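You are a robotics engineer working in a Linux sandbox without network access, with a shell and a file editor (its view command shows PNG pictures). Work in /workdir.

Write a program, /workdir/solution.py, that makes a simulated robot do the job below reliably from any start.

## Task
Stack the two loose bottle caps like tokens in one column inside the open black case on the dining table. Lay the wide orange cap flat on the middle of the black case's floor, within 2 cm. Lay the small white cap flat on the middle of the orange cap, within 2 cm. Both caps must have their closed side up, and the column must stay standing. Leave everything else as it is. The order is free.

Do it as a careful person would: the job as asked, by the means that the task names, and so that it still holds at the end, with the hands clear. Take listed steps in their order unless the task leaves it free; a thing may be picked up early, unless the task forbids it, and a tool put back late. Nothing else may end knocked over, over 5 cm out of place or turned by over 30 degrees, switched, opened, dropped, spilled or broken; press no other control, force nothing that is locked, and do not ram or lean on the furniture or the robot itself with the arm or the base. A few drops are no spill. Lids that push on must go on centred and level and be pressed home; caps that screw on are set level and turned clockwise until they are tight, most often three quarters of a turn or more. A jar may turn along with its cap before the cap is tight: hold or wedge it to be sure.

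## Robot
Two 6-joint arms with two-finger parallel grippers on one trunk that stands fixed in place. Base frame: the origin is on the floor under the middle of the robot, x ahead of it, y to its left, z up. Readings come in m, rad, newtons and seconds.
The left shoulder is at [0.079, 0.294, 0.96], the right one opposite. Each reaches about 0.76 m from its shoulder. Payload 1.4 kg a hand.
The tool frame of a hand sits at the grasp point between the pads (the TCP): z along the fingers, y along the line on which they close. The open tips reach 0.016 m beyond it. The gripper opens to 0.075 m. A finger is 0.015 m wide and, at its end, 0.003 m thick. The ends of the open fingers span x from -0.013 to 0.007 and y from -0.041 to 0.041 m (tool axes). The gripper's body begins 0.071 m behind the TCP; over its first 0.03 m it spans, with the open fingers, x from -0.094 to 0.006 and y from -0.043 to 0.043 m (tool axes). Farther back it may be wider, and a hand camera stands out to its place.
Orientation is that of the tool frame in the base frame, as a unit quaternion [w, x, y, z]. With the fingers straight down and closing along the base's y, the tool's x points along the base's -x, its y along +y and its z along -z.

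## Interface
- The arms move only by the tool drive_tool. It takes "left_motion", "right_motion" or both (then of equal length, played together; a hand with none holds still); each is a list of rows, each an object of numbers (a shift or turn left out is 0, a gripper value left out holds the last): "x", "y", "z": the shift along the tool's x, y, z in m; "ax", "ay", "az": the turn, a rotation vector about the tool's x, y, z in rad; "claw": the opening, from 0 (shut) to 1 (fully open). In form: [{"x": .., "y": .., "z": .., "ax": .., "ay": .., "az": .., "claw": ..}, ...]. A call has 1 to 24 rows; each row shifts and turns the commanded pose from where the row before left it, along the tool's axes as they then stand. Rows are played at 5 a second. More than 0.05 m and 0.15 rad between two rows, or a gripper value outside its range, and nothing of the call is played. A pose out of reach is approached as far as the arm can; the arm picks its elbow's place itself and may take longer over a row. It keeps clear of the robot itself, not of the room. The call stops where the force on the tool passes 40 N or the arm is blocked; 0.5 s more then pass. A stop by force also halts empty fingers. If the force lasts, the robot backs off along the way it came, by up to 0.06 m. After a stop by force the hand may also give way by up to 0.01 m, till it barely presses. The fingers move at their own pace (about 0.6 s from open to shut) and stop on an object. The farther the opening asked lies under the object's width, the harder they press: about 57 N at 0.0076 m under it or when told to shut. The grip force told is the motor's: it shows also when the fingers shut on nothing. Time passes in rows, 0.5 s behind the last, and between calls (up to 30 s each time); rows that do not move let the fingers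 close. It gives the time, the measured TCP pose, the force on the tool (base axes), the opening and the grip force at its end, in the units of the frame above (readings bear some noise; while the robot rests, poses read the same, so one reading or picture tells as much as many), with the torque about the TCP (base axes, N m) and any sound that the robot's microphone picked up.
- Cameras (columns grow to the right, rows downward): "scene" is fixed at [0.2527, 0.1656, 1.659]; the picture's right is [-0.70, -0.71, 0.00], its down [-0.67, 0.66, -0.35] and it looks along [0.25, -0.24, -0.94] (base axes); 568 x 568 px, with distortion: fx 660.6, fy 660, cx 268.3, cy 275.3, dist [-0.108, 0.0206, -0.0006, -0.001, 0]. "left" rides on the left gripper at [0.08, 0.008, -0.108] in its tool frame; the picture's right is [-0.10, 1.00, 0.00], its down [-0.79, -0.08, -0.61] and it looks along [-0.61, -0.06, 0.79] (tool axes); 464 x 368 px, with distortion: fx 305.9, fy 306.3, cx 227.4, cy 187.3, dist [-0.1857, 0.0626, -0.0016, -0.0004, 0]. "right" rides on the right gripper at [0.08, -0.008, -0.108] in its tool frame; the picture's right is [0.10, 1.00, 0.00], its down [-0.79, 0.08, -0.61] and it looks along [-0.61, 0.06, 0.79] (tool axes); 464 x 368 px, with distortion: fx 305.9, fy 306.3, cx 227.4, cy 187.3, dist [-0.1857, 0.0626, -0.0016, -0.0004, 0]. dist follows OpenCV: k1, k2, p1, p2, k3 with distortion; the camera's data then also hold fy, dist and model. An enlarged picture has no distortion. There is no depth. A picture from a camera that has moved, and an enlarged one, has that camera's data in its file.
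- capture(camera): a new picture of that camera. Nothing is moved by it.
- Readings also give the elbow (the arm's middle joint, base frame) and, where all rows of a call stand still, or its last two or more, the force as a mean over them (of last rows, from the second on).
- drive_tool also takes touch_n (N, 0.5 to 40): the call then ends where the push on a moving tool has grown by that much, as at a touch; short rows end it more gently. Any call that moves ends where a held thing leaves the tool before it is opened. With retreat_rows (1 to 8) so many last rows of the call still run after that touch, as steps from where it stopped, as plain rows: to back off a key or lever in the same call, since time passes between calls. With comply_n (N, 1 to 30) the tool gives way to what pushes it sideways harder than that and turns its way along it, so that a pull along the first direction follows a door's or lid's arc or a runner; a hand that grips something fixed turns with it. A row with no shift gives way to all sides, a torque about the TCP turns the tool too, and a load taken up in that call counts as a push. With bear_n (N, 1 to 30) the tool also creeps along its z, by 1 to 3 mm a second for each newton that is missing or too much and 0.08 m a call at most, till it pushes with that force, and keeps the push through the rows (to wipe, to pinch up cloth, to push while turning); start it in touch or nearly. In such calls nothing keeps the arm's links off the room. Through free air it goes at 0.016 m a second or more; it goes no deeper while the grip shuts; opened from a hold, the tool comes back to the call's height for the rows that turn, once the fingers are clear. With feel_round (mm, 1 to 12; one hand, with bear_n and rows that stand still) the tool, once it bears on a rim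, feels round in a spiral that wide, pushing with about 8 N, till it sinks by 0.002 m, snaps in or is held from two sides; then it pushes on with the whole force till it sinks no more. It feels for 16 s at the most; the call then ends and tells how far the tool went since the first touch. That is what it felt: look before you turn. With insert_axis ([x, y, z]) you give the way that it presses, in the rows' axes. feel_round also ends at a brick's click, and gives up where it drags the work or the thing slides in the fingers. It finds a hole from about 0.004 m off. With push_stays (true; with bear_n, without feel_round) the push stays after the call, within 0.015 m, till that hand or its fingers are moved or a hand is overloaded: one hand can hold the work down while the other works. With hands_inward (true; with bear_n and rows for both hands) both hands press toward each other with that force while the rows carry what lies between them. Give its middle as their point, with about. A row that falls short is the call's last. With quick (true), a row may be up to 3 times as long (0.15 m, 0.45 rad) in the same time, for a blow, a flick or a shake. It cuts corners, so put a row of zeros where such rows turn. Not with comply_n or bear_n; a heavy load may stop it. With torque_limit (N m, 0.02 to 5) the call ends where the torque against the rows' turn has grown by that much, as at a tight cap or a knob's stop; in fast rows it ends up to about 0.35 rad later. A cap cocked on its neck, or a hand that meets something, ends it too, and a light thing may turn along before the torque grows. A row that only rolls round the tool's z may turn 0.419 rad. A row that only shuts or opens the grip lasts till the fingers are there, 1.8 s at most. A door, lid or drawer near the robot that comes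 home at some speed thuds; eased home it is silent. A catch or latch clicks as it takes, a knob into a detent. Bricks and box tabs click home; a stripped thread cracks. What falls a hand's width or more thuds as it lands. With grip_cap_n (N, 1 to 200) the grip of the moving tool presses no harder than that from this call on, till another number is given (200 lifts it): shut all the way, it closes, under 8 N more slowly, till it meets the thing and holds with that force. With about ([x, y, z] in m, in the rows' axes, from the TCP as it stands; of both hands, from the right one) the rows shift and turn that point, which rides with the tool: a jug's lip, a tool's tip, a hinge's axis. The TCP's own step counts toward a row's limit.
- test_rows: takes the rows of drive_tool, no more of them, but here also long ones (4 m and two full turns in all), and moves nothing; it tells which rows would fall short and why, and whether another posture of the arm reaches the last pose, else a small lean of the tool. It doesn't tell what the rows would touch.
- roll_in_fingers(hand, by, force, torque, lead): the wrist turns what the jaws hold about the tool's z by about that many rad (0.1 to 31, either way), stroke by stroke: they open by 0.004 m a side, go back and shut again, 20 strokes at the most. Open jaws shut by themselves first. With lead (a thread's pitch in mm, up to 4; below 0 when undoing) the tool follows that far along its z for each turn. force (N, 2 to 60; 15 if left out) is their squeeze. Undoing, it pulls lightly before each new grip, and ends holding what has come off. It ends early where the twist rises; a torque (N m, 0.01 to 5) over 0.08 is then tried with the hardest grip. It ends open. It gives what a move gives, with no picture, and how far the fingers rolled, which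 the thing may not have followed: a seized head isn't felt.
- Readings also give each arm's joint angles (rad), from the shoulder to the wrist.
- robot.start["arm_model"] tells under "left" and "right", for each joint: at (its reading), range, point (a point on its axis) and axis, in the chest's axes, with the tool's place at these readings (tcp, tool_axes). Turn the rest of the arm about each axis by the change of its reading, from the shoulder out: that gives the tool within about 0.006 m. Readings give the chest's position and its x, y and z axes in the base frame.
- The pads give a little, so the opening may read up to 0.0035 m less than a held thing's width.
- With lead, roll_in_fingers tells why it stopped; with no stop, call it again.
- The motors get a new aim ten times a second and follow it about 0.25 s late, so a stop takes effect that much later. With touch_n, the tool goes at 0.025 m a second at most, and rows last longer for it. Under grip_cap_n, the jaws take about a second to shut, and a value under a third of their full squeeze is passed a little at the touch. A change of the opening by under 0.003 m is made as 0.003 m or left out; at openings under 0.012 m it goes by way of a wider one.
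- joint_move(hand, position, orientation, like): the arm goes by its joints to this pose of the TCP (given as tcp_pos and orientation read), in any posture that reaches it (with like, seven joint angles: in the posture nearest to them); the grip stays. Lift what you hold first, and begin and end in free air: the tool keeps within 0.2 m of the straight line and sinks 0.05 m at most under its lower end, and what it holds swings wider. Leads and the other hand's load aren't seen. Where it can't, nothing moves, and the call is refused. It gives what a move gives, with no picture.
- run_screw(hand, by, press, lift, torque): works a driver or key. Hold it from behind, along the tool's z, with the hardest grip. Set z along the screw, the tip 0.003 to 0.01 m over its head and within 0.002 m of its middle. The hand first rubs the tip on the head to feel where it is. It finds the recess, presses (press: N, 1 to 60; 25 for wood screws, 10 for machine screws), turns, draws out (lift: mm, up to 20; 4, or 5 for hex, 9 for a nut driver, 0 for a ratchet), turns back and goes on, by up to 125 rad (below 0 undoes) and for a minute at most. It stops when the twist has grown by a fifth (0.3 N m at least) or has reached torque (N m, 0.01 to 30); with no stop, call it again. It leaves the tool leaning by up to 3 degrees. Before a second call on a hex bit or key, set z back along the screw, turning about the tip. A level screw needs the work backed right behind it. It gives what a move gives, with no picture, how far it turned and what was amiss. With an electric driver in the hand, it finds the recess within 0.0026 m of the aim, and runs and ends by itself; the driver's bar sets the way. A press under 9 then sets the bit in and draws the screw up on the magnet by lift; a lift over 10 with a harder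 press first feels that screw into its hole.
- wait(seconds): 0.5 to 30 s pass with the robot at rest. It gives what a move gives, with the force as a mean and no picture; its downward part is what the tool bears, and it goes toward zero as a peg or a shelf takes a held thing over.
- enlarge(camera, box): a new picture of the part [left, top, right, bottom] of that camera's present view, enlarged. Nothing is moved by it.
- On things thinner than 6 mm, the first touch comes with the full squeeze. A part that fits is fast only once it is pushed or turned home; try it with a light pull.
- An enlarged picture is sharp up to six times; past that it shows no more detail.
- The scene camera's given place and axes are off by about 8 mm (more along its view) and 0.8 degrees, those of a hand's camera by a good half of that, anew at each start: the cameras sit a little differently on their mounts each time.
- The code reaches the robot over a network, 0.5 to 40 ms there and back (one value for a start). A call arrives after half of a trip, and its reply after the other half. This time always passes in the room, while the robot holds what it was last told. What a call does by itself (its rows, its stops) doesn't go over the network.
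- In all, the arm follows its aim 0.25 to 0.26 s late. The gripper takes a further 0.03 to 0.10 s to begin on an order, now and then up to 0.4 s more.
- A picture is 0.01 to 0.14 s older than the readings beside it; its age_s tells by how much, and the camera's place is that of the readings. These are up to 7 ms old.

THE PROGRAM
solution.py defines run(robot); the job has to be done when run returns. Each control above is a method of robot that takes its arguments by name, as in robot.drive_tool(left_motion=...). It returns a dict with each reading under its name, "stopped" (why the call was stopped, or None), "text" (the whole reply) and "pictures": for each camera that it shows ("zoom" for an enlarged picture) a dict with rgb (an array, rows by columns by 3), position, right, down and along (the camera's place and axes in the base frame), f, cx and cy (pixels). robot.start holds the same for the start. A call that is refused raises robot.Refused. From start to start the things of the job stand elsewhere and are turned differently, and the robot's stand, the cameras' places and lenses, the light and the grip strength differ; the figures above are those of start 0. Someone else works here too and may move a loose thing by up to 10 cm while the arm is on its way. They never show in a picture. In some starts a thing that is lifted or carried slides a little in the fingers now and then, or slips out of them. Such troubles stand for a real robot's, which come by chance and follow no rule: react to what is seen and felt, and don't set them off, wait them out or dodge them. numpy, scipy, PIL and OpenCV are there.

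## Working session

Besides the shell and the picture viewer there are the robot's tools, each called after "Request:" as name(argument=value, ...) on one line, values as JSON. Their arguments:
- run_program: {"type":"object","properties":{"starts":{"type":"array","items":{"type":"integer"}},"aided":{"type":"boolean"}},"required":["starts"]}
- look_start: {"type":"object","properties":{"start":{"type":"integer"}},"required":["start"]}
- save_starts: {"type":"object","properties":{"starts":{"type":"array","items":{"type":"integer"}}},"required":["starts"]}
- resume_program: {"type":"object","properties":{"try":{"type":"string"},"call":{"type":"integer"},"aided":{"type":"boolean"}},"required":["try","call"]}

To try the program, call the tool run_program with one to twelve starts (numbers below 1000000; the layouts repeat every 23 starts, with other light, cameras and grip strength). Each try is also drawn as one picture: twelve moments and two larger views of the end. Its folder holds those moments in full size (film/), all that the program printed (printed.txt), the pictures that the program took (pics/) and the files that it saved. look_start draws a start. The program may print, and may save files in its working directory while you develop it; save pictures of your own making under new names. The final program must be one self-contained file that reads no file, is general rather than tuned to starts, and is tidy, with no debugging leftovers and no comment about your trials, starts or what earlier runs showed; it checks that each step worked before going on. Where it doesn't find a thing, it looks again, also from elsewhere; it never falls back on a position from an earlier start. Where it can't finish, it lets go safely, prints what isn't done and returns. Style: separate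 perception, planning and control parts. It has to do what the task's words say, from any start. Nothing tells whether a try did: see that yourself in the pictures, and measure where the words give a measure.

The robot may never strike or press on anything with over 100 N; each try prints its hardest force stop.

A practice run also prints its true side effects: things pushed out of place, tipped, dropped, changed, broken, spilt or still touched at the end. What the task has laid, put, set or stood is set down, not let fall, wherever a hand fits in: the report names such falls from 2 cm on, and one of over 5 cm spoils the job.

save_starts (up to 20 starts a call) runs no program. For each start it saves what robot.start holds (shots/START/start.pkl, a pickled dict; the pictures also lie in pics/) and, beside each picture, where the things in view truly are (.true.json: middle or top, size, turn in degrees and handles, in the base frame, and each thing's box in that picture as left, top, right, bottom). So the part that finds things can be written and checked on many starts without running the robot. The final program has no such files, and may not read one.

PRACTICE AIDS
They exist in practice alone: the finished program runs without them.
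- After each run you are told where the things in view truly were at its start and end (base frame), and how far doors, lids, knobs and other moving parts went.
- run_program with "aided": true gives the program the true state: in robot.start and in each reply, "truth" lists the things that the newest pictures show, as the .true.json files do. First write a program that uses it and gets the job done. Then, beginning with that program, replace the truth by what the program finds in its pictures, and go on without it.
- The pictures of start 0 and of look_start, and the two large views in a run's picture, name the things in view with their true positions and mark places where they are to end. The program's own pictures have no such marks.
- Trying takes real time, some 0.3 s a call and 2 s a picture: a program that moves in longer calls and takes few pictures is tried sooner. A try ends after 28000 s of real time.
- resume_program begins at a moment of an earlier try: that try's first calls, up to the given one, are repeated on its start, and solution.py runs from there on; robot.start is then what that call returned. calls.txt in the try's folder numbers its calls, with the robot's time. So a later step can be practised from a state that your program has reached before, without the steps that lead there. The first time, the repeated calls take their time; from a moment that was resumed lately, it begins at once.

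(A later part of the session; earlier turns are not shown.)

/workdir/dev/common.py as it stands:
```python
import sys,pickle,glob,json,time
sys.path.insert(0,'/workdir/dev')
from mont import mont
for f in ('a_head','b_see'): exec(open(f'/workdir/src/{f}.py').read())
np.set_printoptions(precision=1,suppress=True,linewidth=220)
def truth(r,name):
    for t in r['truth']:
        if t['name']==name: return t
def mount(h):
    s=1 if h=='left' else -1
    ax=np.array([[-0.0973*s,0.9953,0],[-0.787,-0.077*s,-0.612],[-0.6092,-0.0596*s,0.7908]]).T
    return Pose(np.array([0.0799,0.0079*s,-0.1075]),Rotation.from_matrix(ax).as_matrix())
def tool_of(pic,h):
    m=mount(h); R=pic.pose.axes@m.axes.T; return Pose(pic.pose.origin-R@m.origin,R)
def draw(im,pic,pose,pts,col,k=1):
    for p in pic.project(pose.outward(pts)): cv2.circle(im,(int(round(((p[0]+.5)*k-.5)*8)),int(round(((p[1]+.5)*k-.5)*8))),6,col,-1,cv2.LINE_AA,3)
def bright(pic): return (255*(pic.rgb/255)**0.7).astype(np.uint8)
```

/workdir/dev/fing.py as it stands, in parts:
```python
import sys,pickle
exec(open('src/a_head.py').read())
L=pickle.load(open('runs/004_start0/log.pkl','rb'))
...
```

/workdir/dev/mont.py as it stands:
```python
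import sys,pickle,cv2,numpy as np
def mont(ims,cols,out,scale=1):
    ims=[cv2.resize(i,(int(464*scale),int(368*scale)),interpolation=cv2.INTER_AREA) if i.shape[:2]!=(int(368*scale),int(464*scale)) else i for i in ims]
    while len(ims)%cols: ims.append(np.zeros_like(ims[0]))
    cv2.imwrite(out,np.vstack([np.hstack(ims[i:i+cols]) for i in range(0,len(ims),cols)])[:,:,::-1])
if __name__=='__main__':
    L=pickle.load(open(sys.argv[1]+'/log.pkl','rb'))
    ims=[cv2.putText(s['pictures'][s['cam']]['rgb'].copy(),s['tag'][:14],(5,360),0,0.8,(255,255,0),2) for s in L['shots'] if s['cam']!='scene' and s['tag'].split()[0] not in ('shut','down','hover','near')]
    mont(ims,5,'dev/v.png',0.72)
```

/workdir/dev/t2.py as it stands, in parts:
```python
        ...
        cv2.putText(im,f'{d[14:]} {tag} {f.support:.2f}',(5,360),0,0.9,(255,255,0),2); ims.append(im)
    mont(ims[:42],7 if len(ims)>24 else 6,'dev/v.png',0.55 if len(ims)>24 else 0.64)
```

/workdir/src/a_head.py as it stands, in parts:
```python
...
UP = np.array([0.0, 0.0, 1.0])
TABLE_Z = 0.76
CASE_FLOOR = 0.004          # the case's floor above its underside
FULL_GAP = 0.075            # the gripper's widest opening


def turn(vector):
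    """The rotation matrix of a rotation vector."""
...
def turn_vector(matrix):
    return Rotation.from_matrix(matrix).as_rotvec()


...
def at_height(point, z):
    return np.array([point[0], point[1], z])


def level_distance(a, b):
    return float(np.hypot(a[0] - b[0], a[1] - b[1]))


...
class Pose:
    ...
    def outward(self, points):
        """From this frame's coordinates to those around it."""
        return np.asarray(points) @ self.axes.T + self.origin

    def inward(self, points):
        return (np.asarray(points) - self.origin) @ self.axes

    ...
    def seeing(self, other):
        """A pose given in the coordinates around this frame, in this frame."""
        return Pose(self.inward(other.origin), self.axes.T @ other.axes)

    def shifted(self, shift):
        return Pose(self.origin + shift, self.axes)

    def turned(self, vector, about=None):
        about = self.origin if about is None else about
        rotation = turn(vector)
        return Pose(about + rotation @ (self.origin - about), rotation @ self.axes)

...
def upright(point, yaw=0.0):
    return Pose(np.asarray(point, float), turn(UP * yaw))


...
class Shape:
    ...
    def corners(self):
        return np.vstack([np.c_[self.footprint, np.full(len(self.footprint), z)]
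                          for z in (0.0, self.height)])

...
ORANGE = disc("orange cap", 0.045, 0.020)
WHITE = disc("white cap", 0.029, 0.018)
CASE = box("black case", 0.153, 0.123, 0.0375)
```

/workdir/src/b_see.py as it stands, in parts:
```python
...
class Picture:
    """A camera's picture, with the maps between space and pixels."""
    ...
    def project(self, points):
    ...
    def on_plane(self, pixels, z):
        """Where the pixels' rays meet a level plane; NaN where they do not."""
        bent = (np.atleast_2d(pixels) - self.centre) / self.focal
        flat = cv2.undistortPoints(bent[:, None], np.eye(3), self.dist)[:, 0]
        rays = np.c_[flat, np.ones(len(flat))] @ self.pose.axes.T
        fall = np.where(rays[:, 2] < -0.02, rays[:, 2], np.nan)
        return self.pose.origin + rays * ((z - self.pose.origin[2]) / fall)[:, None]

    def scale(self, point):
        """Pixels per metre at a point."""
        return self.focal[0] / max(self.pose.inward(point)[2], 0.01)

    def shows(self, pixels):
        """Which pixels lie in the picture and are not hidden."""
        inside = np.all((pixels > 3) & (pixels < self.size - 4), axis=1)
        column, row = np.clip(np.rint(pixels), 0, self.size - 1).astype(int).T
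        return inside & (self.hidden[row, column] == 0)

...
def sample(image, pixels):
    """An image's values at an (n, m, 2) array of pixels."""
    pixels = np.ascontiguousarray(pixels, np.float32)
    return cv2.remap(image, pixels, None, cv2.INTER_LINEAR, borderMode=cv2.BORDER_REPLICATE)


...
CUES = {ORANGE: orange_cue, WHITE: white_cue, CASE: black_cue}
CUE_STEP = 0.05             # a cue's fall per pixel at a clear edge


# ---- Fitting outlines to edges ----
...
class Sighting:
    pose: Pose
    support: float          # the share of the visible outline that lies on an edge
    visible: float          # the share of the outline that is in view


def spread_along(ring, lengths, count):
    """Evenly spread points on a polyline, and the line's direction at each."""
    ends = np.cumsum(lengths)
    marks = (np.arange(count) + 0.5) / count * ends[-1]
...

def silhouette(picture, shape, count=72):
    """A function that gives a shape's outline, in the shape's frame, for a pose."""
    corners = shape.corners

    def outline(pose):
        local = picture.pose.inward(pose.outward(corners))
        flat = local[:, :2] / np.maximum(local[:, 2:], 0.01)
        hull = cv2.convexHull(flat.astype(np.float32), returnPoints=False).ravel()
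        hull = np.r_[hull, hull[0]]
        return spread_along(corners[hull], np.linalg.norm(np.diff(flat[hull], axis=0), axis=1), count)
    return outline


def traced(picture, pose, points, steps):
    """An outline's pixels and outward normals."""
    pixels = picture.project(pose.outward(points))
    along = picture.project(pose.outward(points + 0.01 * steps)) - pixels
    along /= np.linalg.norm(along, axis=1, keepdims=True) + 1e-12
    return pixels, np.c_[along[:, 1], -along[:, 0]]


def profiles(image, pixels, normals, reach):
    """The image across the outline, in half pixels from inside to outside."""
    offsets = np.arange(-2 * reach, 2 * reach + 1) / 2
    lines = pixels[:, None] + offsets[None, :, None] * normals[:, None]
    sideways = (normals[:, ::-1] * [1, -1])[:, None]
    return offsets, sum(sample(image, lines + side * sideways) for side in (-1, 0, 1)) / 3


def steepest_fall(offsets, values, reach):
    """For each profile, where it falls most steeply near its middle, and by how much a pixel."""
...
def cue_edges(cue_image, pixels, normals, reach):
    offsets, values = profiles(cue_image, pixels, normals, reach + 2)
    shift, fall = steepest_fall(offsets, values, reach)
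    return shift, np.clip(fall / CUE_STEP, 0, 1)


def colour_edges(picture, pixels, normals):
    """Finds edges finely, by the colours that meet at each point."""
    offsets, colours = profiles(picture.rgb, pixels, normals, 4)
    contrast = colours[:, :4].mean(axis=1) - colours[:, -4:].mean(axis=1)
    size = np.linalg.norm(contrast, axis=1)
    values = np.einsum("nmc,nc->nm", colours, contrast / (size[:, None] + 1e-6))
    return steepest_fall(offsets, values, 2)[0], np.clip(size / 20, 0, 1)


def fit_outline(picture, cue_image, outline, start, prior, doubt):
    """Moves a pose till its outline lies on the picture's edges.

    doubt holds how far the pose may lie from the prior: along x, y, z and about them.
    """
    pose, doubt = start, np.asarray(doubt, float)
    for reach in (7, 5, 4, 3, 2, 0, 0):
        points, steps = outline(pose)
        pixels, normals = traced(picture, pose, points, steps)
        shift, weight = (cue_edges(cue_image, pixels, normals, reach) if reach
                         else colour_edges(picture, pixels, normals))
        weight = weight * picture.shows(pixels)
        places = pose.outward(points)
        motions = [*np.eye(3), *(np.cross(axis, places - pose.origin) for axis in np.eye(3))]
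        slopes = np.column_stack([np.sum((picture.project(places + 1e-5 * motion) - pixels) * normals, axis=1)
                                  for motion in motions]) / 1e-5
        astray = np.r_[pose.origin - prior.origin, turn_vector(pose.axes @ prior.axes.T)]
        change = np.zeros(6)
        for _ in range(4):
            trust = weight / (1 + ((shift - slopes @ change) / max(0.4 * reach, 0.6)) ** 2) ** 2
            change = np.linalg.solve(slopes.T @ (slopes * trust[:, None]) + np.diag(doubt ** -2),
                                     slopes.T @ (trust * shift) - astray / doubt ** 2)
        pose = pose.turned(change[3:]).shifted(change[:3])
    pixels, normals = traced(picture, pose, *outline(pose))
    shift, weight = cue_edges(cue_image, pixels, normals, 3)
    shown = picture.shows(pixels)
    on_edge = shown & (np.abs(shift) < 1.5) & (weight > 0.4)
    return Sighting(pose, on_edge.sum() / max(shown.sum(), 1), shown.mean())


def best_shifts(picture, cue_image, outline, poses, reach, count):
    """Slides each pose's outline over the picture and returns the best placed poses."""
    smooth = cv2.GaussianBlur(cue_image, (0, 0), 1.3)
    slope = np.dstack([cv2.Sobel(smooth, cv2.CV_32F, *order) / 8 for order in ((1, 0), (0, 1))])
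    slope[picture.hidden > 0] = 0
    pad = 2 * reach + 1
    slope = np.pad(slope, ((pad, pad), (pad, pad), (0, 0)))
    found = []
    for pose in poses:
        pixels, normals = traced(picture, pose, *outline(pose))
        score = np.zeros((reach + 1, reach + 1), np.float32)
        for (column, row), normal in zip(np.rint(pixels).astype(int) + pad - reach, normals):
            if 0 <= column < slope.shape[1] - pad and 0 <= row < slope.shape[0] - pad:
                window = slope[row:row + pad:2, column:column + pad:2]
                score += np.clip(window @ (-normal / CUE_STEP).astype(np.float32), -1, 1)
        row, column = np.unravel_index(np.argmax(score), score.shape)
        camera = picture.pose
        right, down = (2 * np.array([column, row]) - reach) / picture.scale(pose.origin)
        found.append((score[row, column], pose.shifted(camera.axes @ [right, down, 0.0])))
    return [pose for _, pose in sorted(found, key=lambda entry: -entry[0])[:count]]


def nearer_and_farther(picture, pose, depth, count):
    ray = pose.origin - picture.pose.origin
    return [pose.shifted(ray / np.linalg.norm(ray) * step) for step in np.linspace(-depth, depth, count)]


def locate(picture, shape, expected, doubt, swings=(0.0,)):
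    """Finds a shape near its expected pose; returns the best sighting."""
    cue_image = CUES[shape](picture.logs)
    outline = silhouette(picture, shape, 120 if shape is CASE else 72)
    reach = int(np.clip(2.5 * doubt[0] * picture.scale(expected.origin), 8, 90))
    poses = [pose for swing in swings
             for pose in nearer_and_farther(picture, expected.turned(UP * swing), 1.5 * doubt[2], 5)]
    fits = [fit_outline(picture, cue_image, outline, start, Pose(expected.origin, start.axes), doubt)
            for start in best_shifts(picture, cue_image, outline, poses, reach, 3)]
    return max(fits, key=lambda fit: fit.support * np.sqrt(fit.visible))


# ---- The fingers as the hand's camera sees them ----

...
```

```bash
cd /workdir && python - <<'E'
s=open('src/b_see.py').read()
s=s.replace('''    doubt holds how far the pose may lie from the prior: along x, y, z and about them.
    """
    pose, doubt = start, np.asarray(doubt, float)
    for reach in (7, 5, 4, 3, 2, 0, 0):''','''    doubt holds how far the pose may lie from the prior: along the prior's axes and about them.
    """
    pose, doubt, axes = start, np.asarray(doubt, float), prior.axes
    for reach in (*reaches, 4, 3, 2, 0, 0):''')
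s=s.replace('def fit_outline(picture, cue_image, outline, start, prior, doubt):','def fit_outline(picture, cue_image, outline, start, prior, doubt, reaches=(7, 5)):')
s=s.replace('''[*np.eye(3), *(np.cross(axis, places - pose.origin) for axis in np.eye(3))]''','''[*axes.T, *(np.cross(axis, places - pose.origin) for axis in axes.T)]''')
s=s.replace('''np.r_[pose.origin - prior.origin, turn_vector(pose.axes @ prior.axes.T)]''','''np.r_[prior.inward(pose.origin), turn_vector(axes.T @ pose.axes)]''')
s=s.replace('''pose.turned(change[3:]).shifted(change[:3])''','''pose.turned(axes @ change[3:]).shifted(axes @ change[:3])''')
s=s.replace('''    visible: float          # the share of the outline that is in view
''','''    visible: float          # the share of the outline that is in view

    @property
    def merit(self):
        return self.support * self.visible ** 0.25
''')
a=s.index('def locate('); b=s.index('# ---- The fingers as')
s=s[:a]+'''def locate(picture, shape, expected, spread, tilt):
    """Finds a shape that lies within about spread (m) and tilt (rad) of its expected pose."""
    cue_image, outline = CUES[shape](picture.logs), silhouette(picture, shape)
    swings = (-0.07, 0.0, 0.07) if shape is CASE else (0.0,)
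    doubt = [spread] * 3 + [tilt, tilt, 0.06 if shape is CASE else 1e-4]
    reach = int(np.clip(2.5 * spread * picture.scale(expected.origin), 8, 90))
    poses = [pose for swing in swings
             for pose in nearer_and_farther(picture, expected.turned(UP * swing), 1.5 * spread, 5)]
    reaches = (14, 10, 7, 5) if shape is CASE else (7, 5)
    return max((fit_outline(picture, cue_image, outline, start, expected, doubt, reaches)
                for start in best_shifts(picture, cue_image, outline, poses, reach, 4)),
               key=lambda fit: fit.merit)


def locate_held(picture, cap, expected):
    """Finds a cap between the fingers; its y axis is the line on which they close."""
    cue_image, outline = CUES[cap](picture.logs), silhouette(picture, cap)
    doubt = [0.004, 0.0005, 0.004, 0.01, 0.06, 1e-4]
    pinch = expected.outward(UP * PINCH_HEIGHT)
    starts = [expected.shifted(expected.axes @ [ahead, 0.0, up]).turned(expected.axes[:, 1] * pitch, pinch)
              for ahead in (0.0, -0.006, 0.006) for up in (0.0, -0.005, 0.005) for pitch in (0.0, -0.25, 0.25)]
    fits = [fit_outline(picture, cue_image, outline, start, start, doubt, (5,)) for start in starts]

    def worth(fit):
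        change = expected.seeing(fit.pose)
        return fit.merit - 10 * np.linalg.norm(change.origin) - 0.3 * change.tilt
    return max(fits, key=worth)


def search(picture, shape, z, within, tilt):
    """Looks for a shape that stands at a height, wherever within(place) holds; the best come first."""
    cue_image, outline = CUES[shape](picture.logs), silhouette(picture, shape)
    tile, yaws = (80, np.arange(24) * np.pi / 24) if shape is CASE else (40, [0.0])
    tiles = np.mgrid[tile // 2:picture.size[0]:tile, tile // 2:picture.size[1]:tile].reshape(2, -1).T
    poses = [upright(at_height(place, z), yaw)
             for place in picture.on_plane(tiles, z + shape.height / 2) if within(place) for yaw in yaws]
    doubt = [0.015] * 3 + [tilt, tilt, 0.1 if shape is CASE else 1e-4]
    fits = [fit_outline(picture, cue_image, outline, start, start, doubt)
            for start in best_shifts(picture, cue_image, outline, poses, tile // 2 + 2, 10)]
    return sorted(fits, key=lambda fit: -fit.merit)


'''+s[b:]
s=s.replace('''def silhouette(picture, shape, count=72):''','''def silhouette(picture, shape):''').replace('''    corners = shape.corners

''','''    corners, count = shape.corners, 120 if shape is CASE else 72

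''')
open('src/b_see.py','w').write(s)
s=open('src/a_head.py').read()
s=s.replace('''FULL_GAP = 0.075            # the gripper's widest opening
''','''FULL_GAP = 0.075            # the gripper's widest opening
PINCH = np.array([-0.001, 0.0, 0.010])      # the point of the tool that goes on a cap's axis
PINCH_HEIGHT = 0.0135                       # ... this far above the cap's lower edge
''')
open('src/a_head.py','w').write(s)
E
cat > dev/t3.py <<'E'
exec(open('/workdir/dev/common.py').read())
NM={ORANGE:'detergent bottle cap',WHITE:'lotion bottle cap',CASE:'storage case'}
def scenes():
    for n in range(40):
        r=pickle.load(open(f'shots/{n}/start.pkl','rb')); tr=json.load(open(glob.glob(f'shots/{n}/pics/*scene*.true.json')[0]))['things']
        yield f's{n}',Picture(r['pictures']['scene']),{'truth':tr}
    for d in sorted(glob.glob('runs/009_*'))+['runs/006_start0']:
        L=pickle.load(open(d+'/log.pkl','rb'))
        for s in L['shots']:
            if s['cam']=='scene' and s['tag'] in('survey','end'): yield d[14:]+s['tag'],Picture(s['pictures']['scene']),s
def within(p): return p[0]>0.12 and min(np.hypot(p[0]-.06,p[1]-.3),np.hypot(p[0]-.06,p[1]+.3))<0.8
if __name__=='__main__':
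  for n,pic,r in scenes():
    line=f'{n:9s}'
    for sh in (CASE,ORANGE,WHITE):
        t=truth(r,NM[sh]); t0=time.time()
        fs=search(pic,sh,TABLE_Z,within,1e-3); t0=time.time()-t0
        if t is None: line+=f' | none      best {fs[0].merit:.2f}'+' '*16; continue
        c=np.array(t['centre']); 
        e=[np.linalg.norm(pic.on_plane(pic.project(f.pose.outward(UP*sh.height/2)),c[2])[0]-c) for f in fs]
        good=[(f.merit,x) for f,x in zip(fs,e) if x<0.035]; bad=[f.merit for f,x in zip(fs,e) if x>=0.035]
        g=good[0] if good else (0,0); b=bad[0] if bad else 0
        line+=f' | good {g[0]:.2f} e{g[1]*1000:3.0f} bad {b:.2f} {t0:.1f}s'+(' !!' if b>g[0]-0.1 else '   ')
    print(line,flush=True)
E
python dev/t3.py
```

```text
s0        | good 1.00 e  6 bad 0.44 1.5s    | good 0.85 e  0 bad 0.38 0.2s    | good 1.00 e  2 bad 0.56 0.2s   
s1        | none      best 0.80                 | good 1.00 e 16 bad 0.44 0.2s    | good 1.00 e 15 bad 0.54 0.2s   
s2        | good 0.99 e 14 bad 0.53 1.3s    | good 0.96 e 16 bad 0.97 0.2s !! | good 0.88 e 14 bad 0.62 0.2s   
s3        | good 0.99 e 15 bad 0.57 1.4s    | good 1.00 e 13 bad 0.39 0.2s    | good 1.00 e 13 bad 0.71 0.2s   
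s4        | good 1.00 e 10 bad 0.65 1.3s    | good 0.99 e 12 bad 0.56 0.2s    | good 1.00 e 10 bad 0.58 0.2s   
s5        | good 0.99 e 13 bad 0.14 1.6s    | good 0.92 e 15 bad 0.78 0.2s    | good 1.00 e 16 bad 0.49 0.2s   
s6        | good 0.84 e 16 bad 0.47 1.6s    | good 0.76 e 20 bad 0.57 0.2s    | good 1.00 e 20 bad 0.60 0.2s   
s7        | none      best 0.89                 | good 0.79 e  9 bad 0.62 0.2s    | good 0.92 e  7 bad 0.64 0.2s   
s8        | none      best 0.99                 | good 0.82 e 12 bad 0.49 0.2s    | good 1.00 e 12 bad 0.68 0.2s   
s9        | good 0.92 e  3 bad 0.00 1.2s    | good 0.90 e  1 bad 0.54 0.2s    | good 1.00 e  2 bad 0.75 0.2s   
s10       | good 0.84 e 15 bad 0.00 1.1s    | good 0.99 e  9 bad 0.64 0.2s    | good 1.00 e  9 bad 0.64 0.2s   
s11       | good 0.94 e  0 bad 0.57 1.6s    | good 1.00 e  3 bad 0.58 0.2s    | good 0.94 e  3 bad 0.47 0.2s   
s12       | good 1.00 e  7 bad 0.46 1.6s    | good 0.93 e  1 bad 0.42 0.2s    | good 1.00 e  3 bad 0.64 0.2s   
s13       | good 0.99 e 11 bad 0.57 1.3s    | good 0.83 e 14 bad 0.64 0.2s    | good 0.92 e 14 bad 0.53 0.2s   
s14       | good 0.79 e 12 bad 0.52 1.6s    | good 0.76 e 16 bad 0.64 0.2s    | good 0.90 e 17 bad 0.61 0.2s   
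s15       | good 1.00 e 17 bad 0.46 1.4s    | good 0.68 e 14 bad 0.57 0.2s    | good 1.00 e 15 bad 0.65 0.2s   
s16       | good 0.70 e 22 bad 0.47 1.7s    | good 1.00 e 24 bad 0.54 0.2s    | good 1.00 e 25 bad 0.62 0.2s   
s17       | good 1.00 e 22 bad 0.41 1.4s    | good 0.86 e 20 bad 0.67 0.2s    | good 0.85 e 22 bad 0.50 0.2s   
s18       | good 1.00 e 17 bad 0.60 1.3s    | good 0.96 e 23 bad 0.93 0.2s !! | good 0.90 e 24 bad 0.88 0.2s !!
s19       | good 0.97 e 15 bad 0.54 1.3s    | good 0.96 e 17 bad 0.67 0.2s    | good 0.94 e 18 bad 0.51 0.2s   
s20       | good 1.00 e 15 bad 0.00 1.4s    | good 0.99 e 13 bad 0.57 0.2s    | good 1.00 e 14 bad 0.61 0.2s   
s21       | good 0.97 e 14 bad 0.57 1.2s    | good 0.83 e 22 bad 0.94 0.2s !! | good 0.86 e 21 bad 0.65 0.2s   
s22       | good 0.89 e 12 bad 0.49 1.4s    | good 0.71 e 16 bad 0.44 0.2s    | good 0.92 e 18 bad 0.60 0.2s   
s23       | good 0.79 e 13 bad 0.57 1.5s    | good 0.85 e 10 bad 1.00 0.2s !! | good 0.90 e 11 bad 0.58 0.2s   
s24       | good 0.95 e  8 bad 0.49 1.4s    | good 0.94 e  8 bad 1.00 0.2s !! | good 0.86 e  8 bad 0.71 0.2s   
s25       | good 0.82 e 20 bad 0.57 1.4s    | good 0.89 e 22 bad 0.76 0.2s    | good 0.82 e 23 bad 0.54 0.2s   
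s26       | good 0.80 e 16 bad 0.62 1.4s    | good 1.00 e 15 bad 0.49 0.2s    | good 1.00 e 16 bad 0.56 0.2s   
s27       | good 0.85 e  9 bad 0.57 1.2s    | good 0.82 e 10 bad 0.69 0.2s    | good 0.81 e  9 bad 0.62 0.2s   
s28       | good 0.88 e  6 bad 0.50 1.5s    | good 0.90 e  8 bad 0.49 0.2s    | good 1.00 e  7 bad 0.50 0.2s   
s29       | good 0.74 e 17 bad 0.50 1.5s    | good 0.92 e 22 bad 0.94 0.2s !! | good 0.94 e 21 bad 0.54 0.2s   
s30       | good 0.99 e 11 bad 0.45 1.5s    | good 0.99 e 13 bad 0.76 0.2s    | good 0.99 e 13 bad 0.65 0.2s   
s31       | good 1.00 e  5 bad 0.38 1.4s    | good 0.90 e  3 bad 0.58 0.2s    | good 1.00 e  1 bad 0.54 0.2s   
s32       | good 0.85 e  8 bad 0.60 1.3s    | good 1.00 e  7 bad 0.56 0.2s    | good 1.00 e  7 bad 0.78 0.2s   
s33       | good 0.98 e 21 bad 0.51 1.3s    | good 0.90 e 20 bad 0.62 0.2s    | good 0.88 e 20 bad 0.83 0.2s !!
s34       | good 0.90 e  5 bad 0.44 1.7s    | good 1.00 e  9 bad 0.53 0.2s    | good 1.00 e 11 bad 0.56 0.2s   
s35       | good 1.00 e 11 bad 0.52 1.4s    | good 1.00 e 11 bad 0.51 0.2s    | good 1.00 e 12 bad 0.50 0.2s   
s36       | good 0.99 e  2 bad 0.54 1.3s    | good 0.89 e  6 bad 0.61 0.2s    | good 0.88 e  6 bad 0.65 0.2s   
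s37       | good 0.97 e 12 bad 0.49 1.7s    | good 0.71 e 15 bad 0.60 0.2s    | good 1.00 e 14 bad 0.65 0.2s   
s38       | good 0.98 e 19 bad 0.63 1.4s    | good 0.88 e 18 bad 0.64 0.2s    | good 0.82 e 19 bad 0.57 0.2s   
s39       | good 0.88 e 17 bad 0.00 1.8s    | good 0.76 e 14 bad 0.67 0.2s !! | good 0.90 e 12 bad 0.54 0.2s   
1survey   | none      best 0.80                 | good 0.96 e 16 bad 0.53 0.2s    | good 1.00 e 15 bad 0.54 0.2s   
1survey   | none      best 0.80                 | good 0.25 e 13 bad 0.49 0.2s !! | good 1.00 e 15 bad 0.60 0.2s   
1end      | none      best 0.82                 | good 0.26 e 14 bad 0.54 0.2s !! | good 1.00 e 13 bad 0.71 0.2s   
10survey  | none      best 1.00                 | good 1.00 e  9 bad 0.50 0.2s    | good 1.00 e  9 bad 0.50 0.2s   
10survey  | none      best 1.00                 | good 0.42 e 14 bad 0.53 0.2s !! | good 1.00 e  9 bad 0.50 0.2s   
10end     | none      best 1.00                 | good 0.47 e 14 bad 0.51 0.2s !! | good 1.00 e 14 bad 0.50 0.2s   
12survey  | none      best 1.00                 | good 0.93 e  1 bad 0.40 0.2s    | good 1.00 e  3 bad 0.57 0.2s   
12end     | none      best 1.00                 | good 0.93 e  1 bad 0.44 0.2s    | good 1.00 e  3 bad 0.71 0.2s   
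14survey  | none      best 0.80                 | good 0.79 e 16 bad 0.65 0.2s    | good 0.90 e 17 bad 0.47 0.2s   
14survey  | none      best 0.79                 | good 0.38 e 11 bad 0.64 0.2s !! | good 0.92 e 17 bad 0.44 0.2s   
14end     | none      best 0.81                 | good 0.40 e 11 bad 0.64 0.2s !! | good 0.93 e 12 bad 0.44 0.2s   
18survey  | none      best 0.99                 | good 0.94 e 23 bad 0.92 0.2s !! | good 0.89 e 25 bad 0.60 0.2s   
18survey  | none      best 1.00                 | good 0.39 e 18 bad 0.92 0.2s !! | good 0.90 e 25 bad 0.56 0.2s   
18end     | none      best 0.99                 | good 0.40 e 18 bad 0.93 0.2s !! | good 0.90 e 25 bad 0.56 0.2s   
2survey   | none      best 0.99                 | good 1.00 e 16 bad 0.92 0.2s !! | good 0.86 e 14 bad 0.65 0.2s   
2survey   | none      best 0.99                 | good 0.62 e 14 bad 0.94 0.2s !! | good 0.90 e 14 bad 0.68 0.2s   
2end      | none      best 0.98                 | good 0.65 e 14 bad 0.93 0.2s !! | good 1.00 e 14 bad 0.56 0.2s   
3survey   | none      best 1.00                 | good 0.99 e 13 bad 0.39 0.2s    | good 1.00 e 13 bad 0.69 0.2s   
3survey   | none      best 1.00                 | good 0.29 e 15 bad 0.39 0.2s !! | good 1.00 e 13 bad 0.67 0.2s   
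3end      | none      best 0.99                 | good 0.18 e 15 bad 0.38 0.2s !! | good 1.00 e 14 bad 0.67 0.2s   
4survey   | none      best 0.99                 | good 0.96 e 12 bad 0.61 0.2s    | good 0.99 e 10 bad 0.45 0.2s   
4survey   | none      best 1.00                 | good 0.49 e 10 bad 0.61 0.2s !! | good 0.97 e 10 bad 0.50 0.2s   
4end      | none      best 0.99                 | good 0.58 e 10 bad 0.62 0.2s !! | good 1.00 e  9 bad 0.48 0.2s   
6survey   | none      best 0.85                 | good 0.62 e 19 bad 0.57 0.2s !! | good 1.00 e 20 bad 0.54 0.2s   
6survey   | none      best 0.83                 | good 0.01 e 16 bad 0.56 0.2s !! | good 1.00 e 20 bad 0.54 0.2s   
6end      | none      best 0.87                 | good 0.31 e 17 bad 0.60 0.2s !! | good 1.00 e 16 bad 0.50 0.2s   
7survey   | none      best 0.91                 | good 0.81 e  9 bad 0.65 0.2s    | good 0.96 e  7 bad 0.62 0.2s   
7survey   | none      best 0.87                 | good 0.08 e  9 bad 0.65 0.2s !! | good 0.94 e  7 bad 0.56 0.2s   
7end      | none      best 0.90                 | good 0.29 e  9 bad 0.65 0.2s !! | good 1.00 e  9 bad 0.60 0.2s   
8survey   | none      best 1.00                 | good 0.88 e 12 bad 0.49 0.2s    | good 1.00 e 12 bad 0.51 0.2s   
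8survey   | none      best 0.99                 | good 0.40 e 12 bad 0.50 0.2s !! | good 1.00 e 12 bad 0.51 0.2s   
9survey   | none      best 1.00                 | good 0.83 e  1 bad 0.67 0.2s    | good 1.00 e  2 bad 0.53 0.2s   
9survey   | none      best 1.00                 | good 0.61 e  1 bad 0.67 0.1s !! | good 1.00 e  2 bad 0.60 0.2s   
9end      | none      best 1.00                 | good 0.42 e  1 bad 0.61 0.2s !! | good 1.00 e  2 bad 0.60 0.2s   
0survey   | none      best 1.00                 | good 0.85 e  0 bad 0.42 0.2s    | good 1.00 e  1 bad 0.42 0.2s   
0survey   | none      best 1.00                 | good 0.44 e  4 bad 0.40 0.2s !! | good 1.00 e  1 bad 0.47 0.2s   
0end      | none      best 1.00                 | good 0.42 e  5 bad 0.40 0.2s !! | good 1.00 e  4 bad 0.46 0.2s   
```

```bash
cd /workdir && cat > dev/t4.py <<'E'
exec(open('/workdir/dev/t3.py').read().replace("__name__=='__main__'","False"))
ims=[]
want=sys.argv[1].split(',')
for n,pic,r in scenes():
    if n not in want: continue
    want.remove(n)
    for sh in (CASE,ORANGE,WHITE):
        fs=search(pic,sh,TABLE_Z,within,1e-3); seen=[]
        for f in fs:
            if any(level_distance(f.pose.origin,s)<0.02 for s in seen): continue
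            seen.append(f.pose.origin)
            k=2.5 if sh is CASE else 6
            im=cv2.resize(bright(pic),None,fx=k,fy=k,interpolation=cv2.INTER_CUBIC); c=pic.project(f.pose.outward([0,0,.01]))[0]
            draw(im,pic,f.pose,silhouette(pic,sh)(f.pose)[0][::2],(0,255,0),k)
            im=cv2.getRectSubPix(im,(464,368),tuple(c*k)); cv2.putText(im,f'{n} {sh.name[:1]} {f.merit:.2f}',(5,360),0,1.2,(255,255,0),2); ims.append(im)
            if len(seen)>=(1 if sh is CASE else 3): break
mont(ims,7,'dev/v.png',0.55)
E
python dev/t4.py s18,s23,s29,s33,1end,6end
```

```text
(no output)
```

View /workdir/dev/v.png

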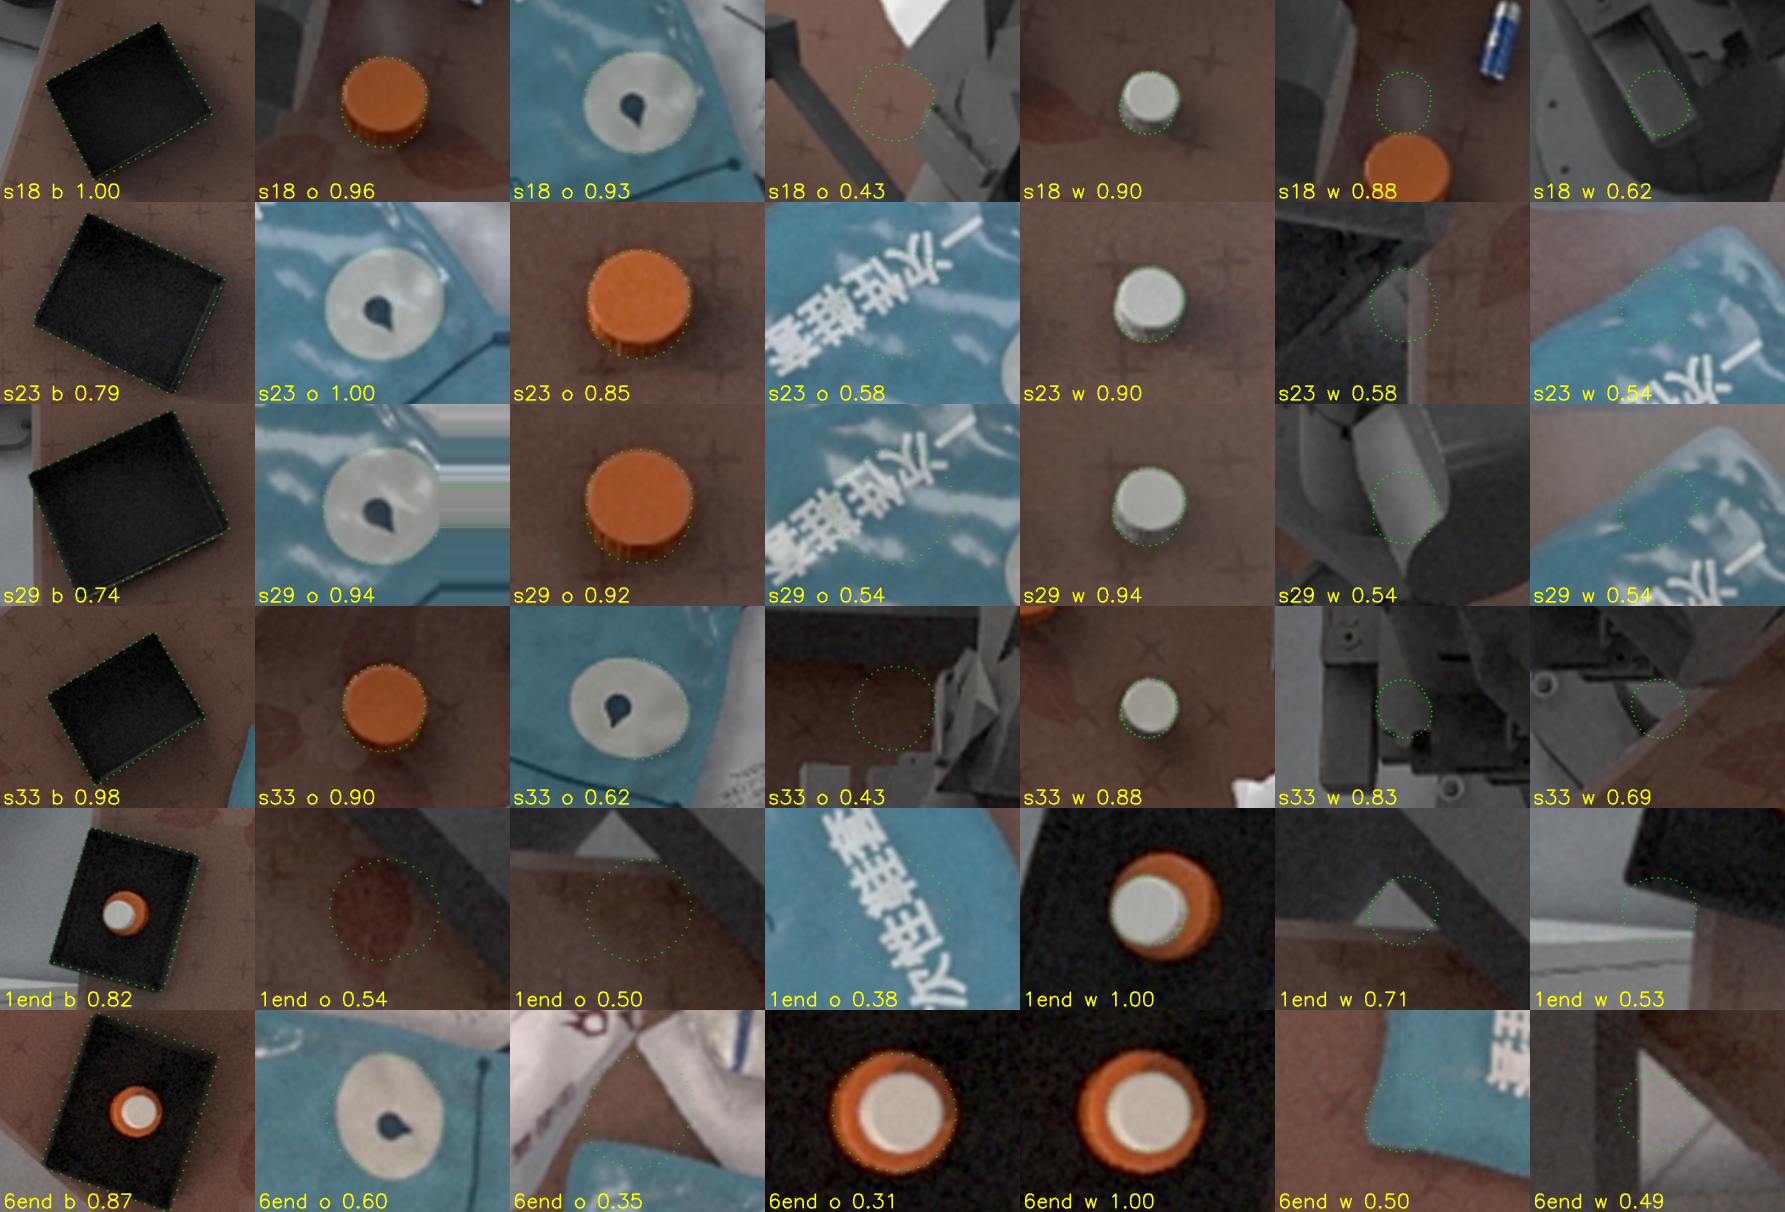

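```bash
cd /workdir && python - <<'E'
s=open('src/b_see.py').read()
s=s.replace('''    """Finds edges finely, by the colours that meet at each point."""
    offsets, colours = profiles(picture.rgb, pixels, normals, 4)
    contrast = colours[:, :4].mean(axis=1) - colours[:, -4:].mean(axis=1)
    size = np.linalg.norm(contrast, axis=1)
    values = np.einsum("nmc,nc->nm", colours, contrast / (size[:, None] + 1e-6))
    return steepest_fall(offsets, values, 2)[0], np.clip(size / 20, 0, 1)
''','''    """Finds edges finely, by the colours that meet at each point."""
    offsets, colours = profiles(picture.rgb, pixels, normals, 4)
    contrast = colours[:, :4].mean(axis=1) - colours[:, -4:].mean(axis=1)
    size = np.linalg.norm(contrast, axis=1, keepdims=True)
    shift, fall = steepest_fall(offsets, np.einsum("nmc,nc->nm", colours, contrast / (size + 1e-6)), 2)
    return shift, np.clip(fall / COLOUR_STEP, 0, 1)


def judged(picture, cue_image, outline, pose):
    """How well an outline lies on edges that have the thing's colour on their inner side."""
    pixels, normals = traced(picture, pose, *outline(pose))
    shift, weight = colour_edges(picture, pixels, normals)
    cue = profiles(cue_image, pixels, normals, 4)[1]
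    drop = cue[:, 2:7].mean(axis=1) - cue[:, -3:].mean(axis=1)
    shown = picture.shows(pixels)
    on_edge = shown & (np.abs(shift) < 1.3) & (weight > 0.4) & (drop > CUE_STEP)
    return Sighting(pose, on_edge.sum() / max(shown.sum(), 1), shown.mean())
''')
a=s.index('    pixels, normals = traced(picture, pose, *outline(pose))\n    shift, weight = cue_edges(cue_image, pixels, normals, 3)'); b=s.index('def best_shifts')
s=s[:a]+'    return judged(picture, cue_image, outline, pose)\n\n\n'+s[b:]
s=s.replace('''CUE_STEP = 0.05             # a cue's fall per pixel at a clear edge
''','''CUE_STEP = 0.05             # a cue's fall per pixel at a clear edge
COLOUR_STEP = 6.0           # ... and the colour's change, in grey levels
''')
open('src/b_see.py','w').write(s)
E
cat > dev/t5.py <<'E'
exec(open('/workdir/dev/t3.py').read().replace("__name__=='__main__'","False"))
out=[]
for n,pic,r in scenes():
    med=np.median(pic.logs.mean(axis=-1))
    for sh in (ORANGE,WHITE):
        t=truth(r,NM[sh]); c=np.array(t['centre']); seen=[]
        for f in search(pic,sh,TABLE_Z,within,1e-3):
            if any(level_distance(f.pose.origin,s)<0.02 for s in seen): continue
            seen.append(f.pose.origin)
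            e=np.linalg.norm(pic.on_plane(pic.project(f.pose.outward(UP*sh.height/2)),c[2])[0]-c)
            rr=[0.8] if sh is ORANGE else [0.1,0.4,0.7]
            pts=np.vstack([np.c_[sh.footprint*k,np.full(40,sh.height)] for k in rr])
            v=sample(pic.logs,pic.project(f.pose.outward(pts))[None])[0]; m=np.median(v,axis=0)
            out.append((n,sh.name[0],e<0.03,f.merit,m[0]-m[1],m[0]-m[2],m.mean()-med,np.ptp(np.percentile(v.mean(1),[5,95]))))
pickle.dump(out,open('dev/t5.pkl','wb'))
np.set_printoptions(precision=2)
for k in 'ow':
    G=np.array([o[3:] for o in out if o[1]==k and o[2]]); print(k,len(G),'good  merit R-G R-B bright range'); print(np.percentile(G,[0,5,50,95,100],axis=0))
    B=sorted([o for o in out if o[1]==k and not o[2]],key=lambda o:-o[3])[:14]
    for b in B: print('  bad',b[0],np.array(b[3:]))
    for b in sorted([o for o in out if o[1]==k and o[2]],key=lambda o:o[3])[:6]: print('  weak',b[0],np.array(b[3:]))
E
python dev/t5.py
```

```text
o 77 good  merit R-G R-B bright range
[[ 0.64  0.56  0.89 -0.11  0.02]
 [ 0.68  0.65  1.11 -0.04  0.03]
 [ 0.88  0.77  1.39  0.13  0.07]
 [ 1.    0.84  1.61  0.2   0.96]
 [ 1.    0.91  1.71  0.33  1.21]]
  bad s18 [ 1.   -0.03 -0.01  0.65  0.17]
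  bad s21 [1.   0.01 0.05 0.79 0.19]
  bad s23 [ 1.   -0.03 -0.03  0.88  0.18]
  bad 18survey [ 1.   -0.03  0.    0.7   0.18]
  bad 18survey [ 1.   -0.03  0.    0.7   0.16]
  bad 18end [ 1.   -0.03 -0.    0.69  0.17]
  bad s2 [0.99 0.01 0.01 0.76 0.24]
  bad 2survey [0.97 0.02 0.02 0.82 0.21]
  bad 2end [0.97 0.01 0.02 0.82 0.23]
  bad 2survey [0.96 0.   0.01 0.82 0.22]
  bad s29 [ 0.79 -0.01  0.02  0.8   0.14]
  bad s7 [0.78 0.01 0.06 0.81 0.16]
  bad 7survey [0.76 0.   0.06 0.86 0.17]
  bad 7end [0.76 0.   0.06 0.85 0.16]
  weak s24 [0.64 0.78 1.36 0.1  0.09]
  weak s22 [0.67 0.72 1.14 0.25 0.13]
  weak s33 [ 0.68  0.77  1.38 -0.08  0.07]
  weak s36 [0.68 0.76 1.3  0.04 0.04]
  weak 1end [0.68 0.73 1.22 0.04 0.88]
  weak 7survey [0.68 0.79 1.49 0.18 0.07]
w 77 good  merit R-G R-B bright range
[[ 0.64 -0.06 -0.1   0.71  0.01]
 [ 0.72 -0.06 -0.08  0.78  0.01]
 [ 0.94 -0.    0.04  0.91  0.03]
 [ 1.    0.09  0.19  0.97  0.04]
 [ 1.    0.1   0.2   1.01  0.05]]
  bad s18 [ 0.79  0.11  0.16 -0.21  0.18]
  bad s12 [ 0.78 -0.03 -0.03 -0.07  0.24]
  bad s3 [ 0.71 -0.05 -0.07  0.81  0.01]
  bad s37 [0.7  0.04 0.07 0.62 0.75]
  bad s8 [0.69 0.04 0.12 0.19 0.62]
  bad 2survey [ 0.69 -0.47 -0.66  0.34  0.11]
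  bad s2 [ 0.68 -0.47 -0.66  0.29  0.07]
  bad s36 [ 0.68 -0.01 -0.02  0.51  0.31]
  bad s33 [ 0.67  0.03  0.07 -0.29  0.22]
  bad 2survey [ 0.67 -0.49 -0.67  0.34  0.09]
  bad s24 [ 0.65 -0.49 -0.65  0.31  0.22]
  bad s30 [ 0.65 -0.05 -0.08  0.1   0.15]
  bad s18 [ 0.64 -0.02 -0.01 -0.25  0.11]
  bad s33 [0.64 0.02 0.03 0.02 0.06]
  weak s36 [ 0.64 -0.01  0.    0.84  0.03]
  weak s7 [0.71 0.02 0.09 0.91 0.03]
  weak s33 [0.71 0.03 0.09 0.72 0.03]
  weak s26 [0.72 0.03 0.06 0.88 0.02]
  weak 7survey [0.72 0.01 0.08 0.93 0.03]
  weak 7survey [0.72 0.02 0.09 0.93 0.03]
```

```bash
cd /workdir && cat > src/c_table.py <<'E'


# ---- What else lies on the table ----

def bare_table(picture):
    """Marks the pixels that show the table itself: its red-brown, and the gloss that fades into it."""
    logs = cv2.GaussianBlur(picture.logs, (0, 0), 1.0)
    redness = logs[..., 0] - logs[..., 1]
    reddish = redness > np.percentile(redness, [15, 85]).mean()
    slope = np.hypot(*(cv2.Sobel(logs, cv2.CV_32F, *order) / 8 for order in ((1, 0), (0, 1))))
    smooth = slope.max(axis=-1) < 0.03
    patches = cv2.connectedComponents(smooth.astype(np.uint8), connectivity=4)[1]
    share = np.bincount(patches.ravel(), reddish.ravel()) / np.maximum(np.bincount(patches.ravel()), 1)
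    return reddish | (smooth & (share[patches] > 0.6))


def round_kernel(radius):
    return cv2.getStructuringElement(cv2.MORPH_ELLIPSE, (2 * radius + 1,) * 2)


class TableMap:
    """A grid over the table: how much bare room there is round each cell, and how high things may stand."""
    CELL = 0.004
    CELLS = np.moveaxis(np.mgrid[0.0:1.0:CELL, -0.8:0.8:CELL], 0, -1)

    def __init__(self, picture):
        shape = self.CELLS.shape[:2]
        pixels = picture.project(np.c_[self.CELLS.reshape(-1, 2), np.full(np.prod(shape), TABLE_Z + 0.005)])
        bare = sample(bare_table(picture).astype(np.float32), pixels.reshape(*shape, 2)) > 0.5
        bare &= picture.shows(pixels).reshape(shape)
        bare = cv2.morphologyEx(bare.astype(np.uint8), cv2.MORPH_CLOSE, round_kernel(1))
        bare = cv2.morphologyEx(bare, cv2.MORPH_OPEN, round_kernel(3))
        _, pieces, stats, _ = cv2.connectedComponentsWithStats(bare)
        top = np.zeros(shape, np.uint8)
        if len(stats) > 1:
            largest = pieces == 1 + np.argmax(stats[1:, cv2.CC_STAT_AREA])
            cv2.fillConvexPoly(top, cv2.convexHull(cv2.findNonZero(largest.astype(np.uint8))), 1)
        self.room = cv2.distanceTransform(bare & top, cv2.DIST_L2, 5) * self.CELL
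        self.covered = cv2.erode(top, round_kernel(3)) & (1 - bare)

    def index(self, points):
        cells = np.rint((np.asarray(points)[..., :2] - self.CELLS[0, 0]) / self.CELL).astype(int)
        return tuple(np.moveaxis(np.clip(cells, 0, np.array(self.room.shape) - 1), -1, 0))

    def heights(self, places, taken):
        """How high things stand on each cell, but for the cap that is taken.

        Unknown things count as higher the wider they are.
        """
        covered, known = self.covered.copy(), np.zeros(self.room.shape, np.float32)
        for shape, pose in places.items():
            ring = np.column_stack(self.index(pose.outward(shape.corners[:len(shape.footprint)]))[::-1])
            cv2.fillConvexPoly(covered, ring, 0)
            cv2.polylines(covered, [ring], True, 0, 9)
            if shape is not taken:
                cv2.polylines(known, [ring], True, pose.origin[2] + shape.height - TABLE_Z)
        width = cv2.distanceTransform(covered, cv2.DIST_L2, 5) * self.CELL
        return np.maximum(known, np.clip(3 * width - 0.008, 0.016, 0.1) * covered)

    def free_spots(self, room):
        """Places on the table with that much bare room round them."""
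        step = round(0.04 / self.CELL)
        cells = self.CELLS[::step, ::step][self.room[::step, ::step] > room]
        return [at_height(cell, TABLE_Z) for cell in cells]
E
sed -i "s/for f in ('a_head','b_see')/for f in ('a_head','b_see','c_table')/" dev/common.py
cat > dev/t6.py <<'E'
exec(open('/workdir/dev/t3.py').read().replace("__name__=='__main__'","False"))
ims=[];seen=set()
for n,pic,r in scenes():
    if not (n.endswith('survey') or n in('s5','s11','s22')) or n in seen: continue
    seen.add(n)
    m=TableMap(pic); pl={}
    for sh in (CASE,ORANGE,WHITE):
        fs=search(pic,sh,TABLE_Z,within,1e-3)
        if sh is not CASE:
            c=np.array(truth(r,NM[sh])['centre']); fs=[f for f in fs if level_distance(f.pose.origin,c)<0.04]
        pl[sh]=fs[0].pose
    H=m.heights(pl,ORANGE)
    px=pic.project(np.c_[m.CELLS.reshape(-1,2),np.full(m.room.size,0.765)]).reshape(*m.room.shape,2)
    im=sample(bright(pic),px); im[~pic.shows(px.reshape(-1,2)).reshape(m.room.shape)]=0
    o=im.copy(); o[H>0]=np.c_[np.full((H>0).sum(),0),np.clip(255-H[H>0]*2000,0,255),np.full((H>0).sum(),255)]
    for s in m.free_spots(0.06): cv2.circle(o,tuple(int(v) for v in m.index(s)[::-1]),1,(255,255,0),-1)
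    o=cv2.addWeighted(o,0.6,im,0.4,0)[::-1,::-1].copy(); cv2.putText(o,n,(5,20),0,0.7,(255,255,0),2); ims.append(o)
cv2.imwrite('dev/v.png',np.vstack([np.hstack(ims[i:i+4]) for i in range(0,16,4)])[:,:,::-1])
E
python dev/t6.py
```

```text
(no output)
```

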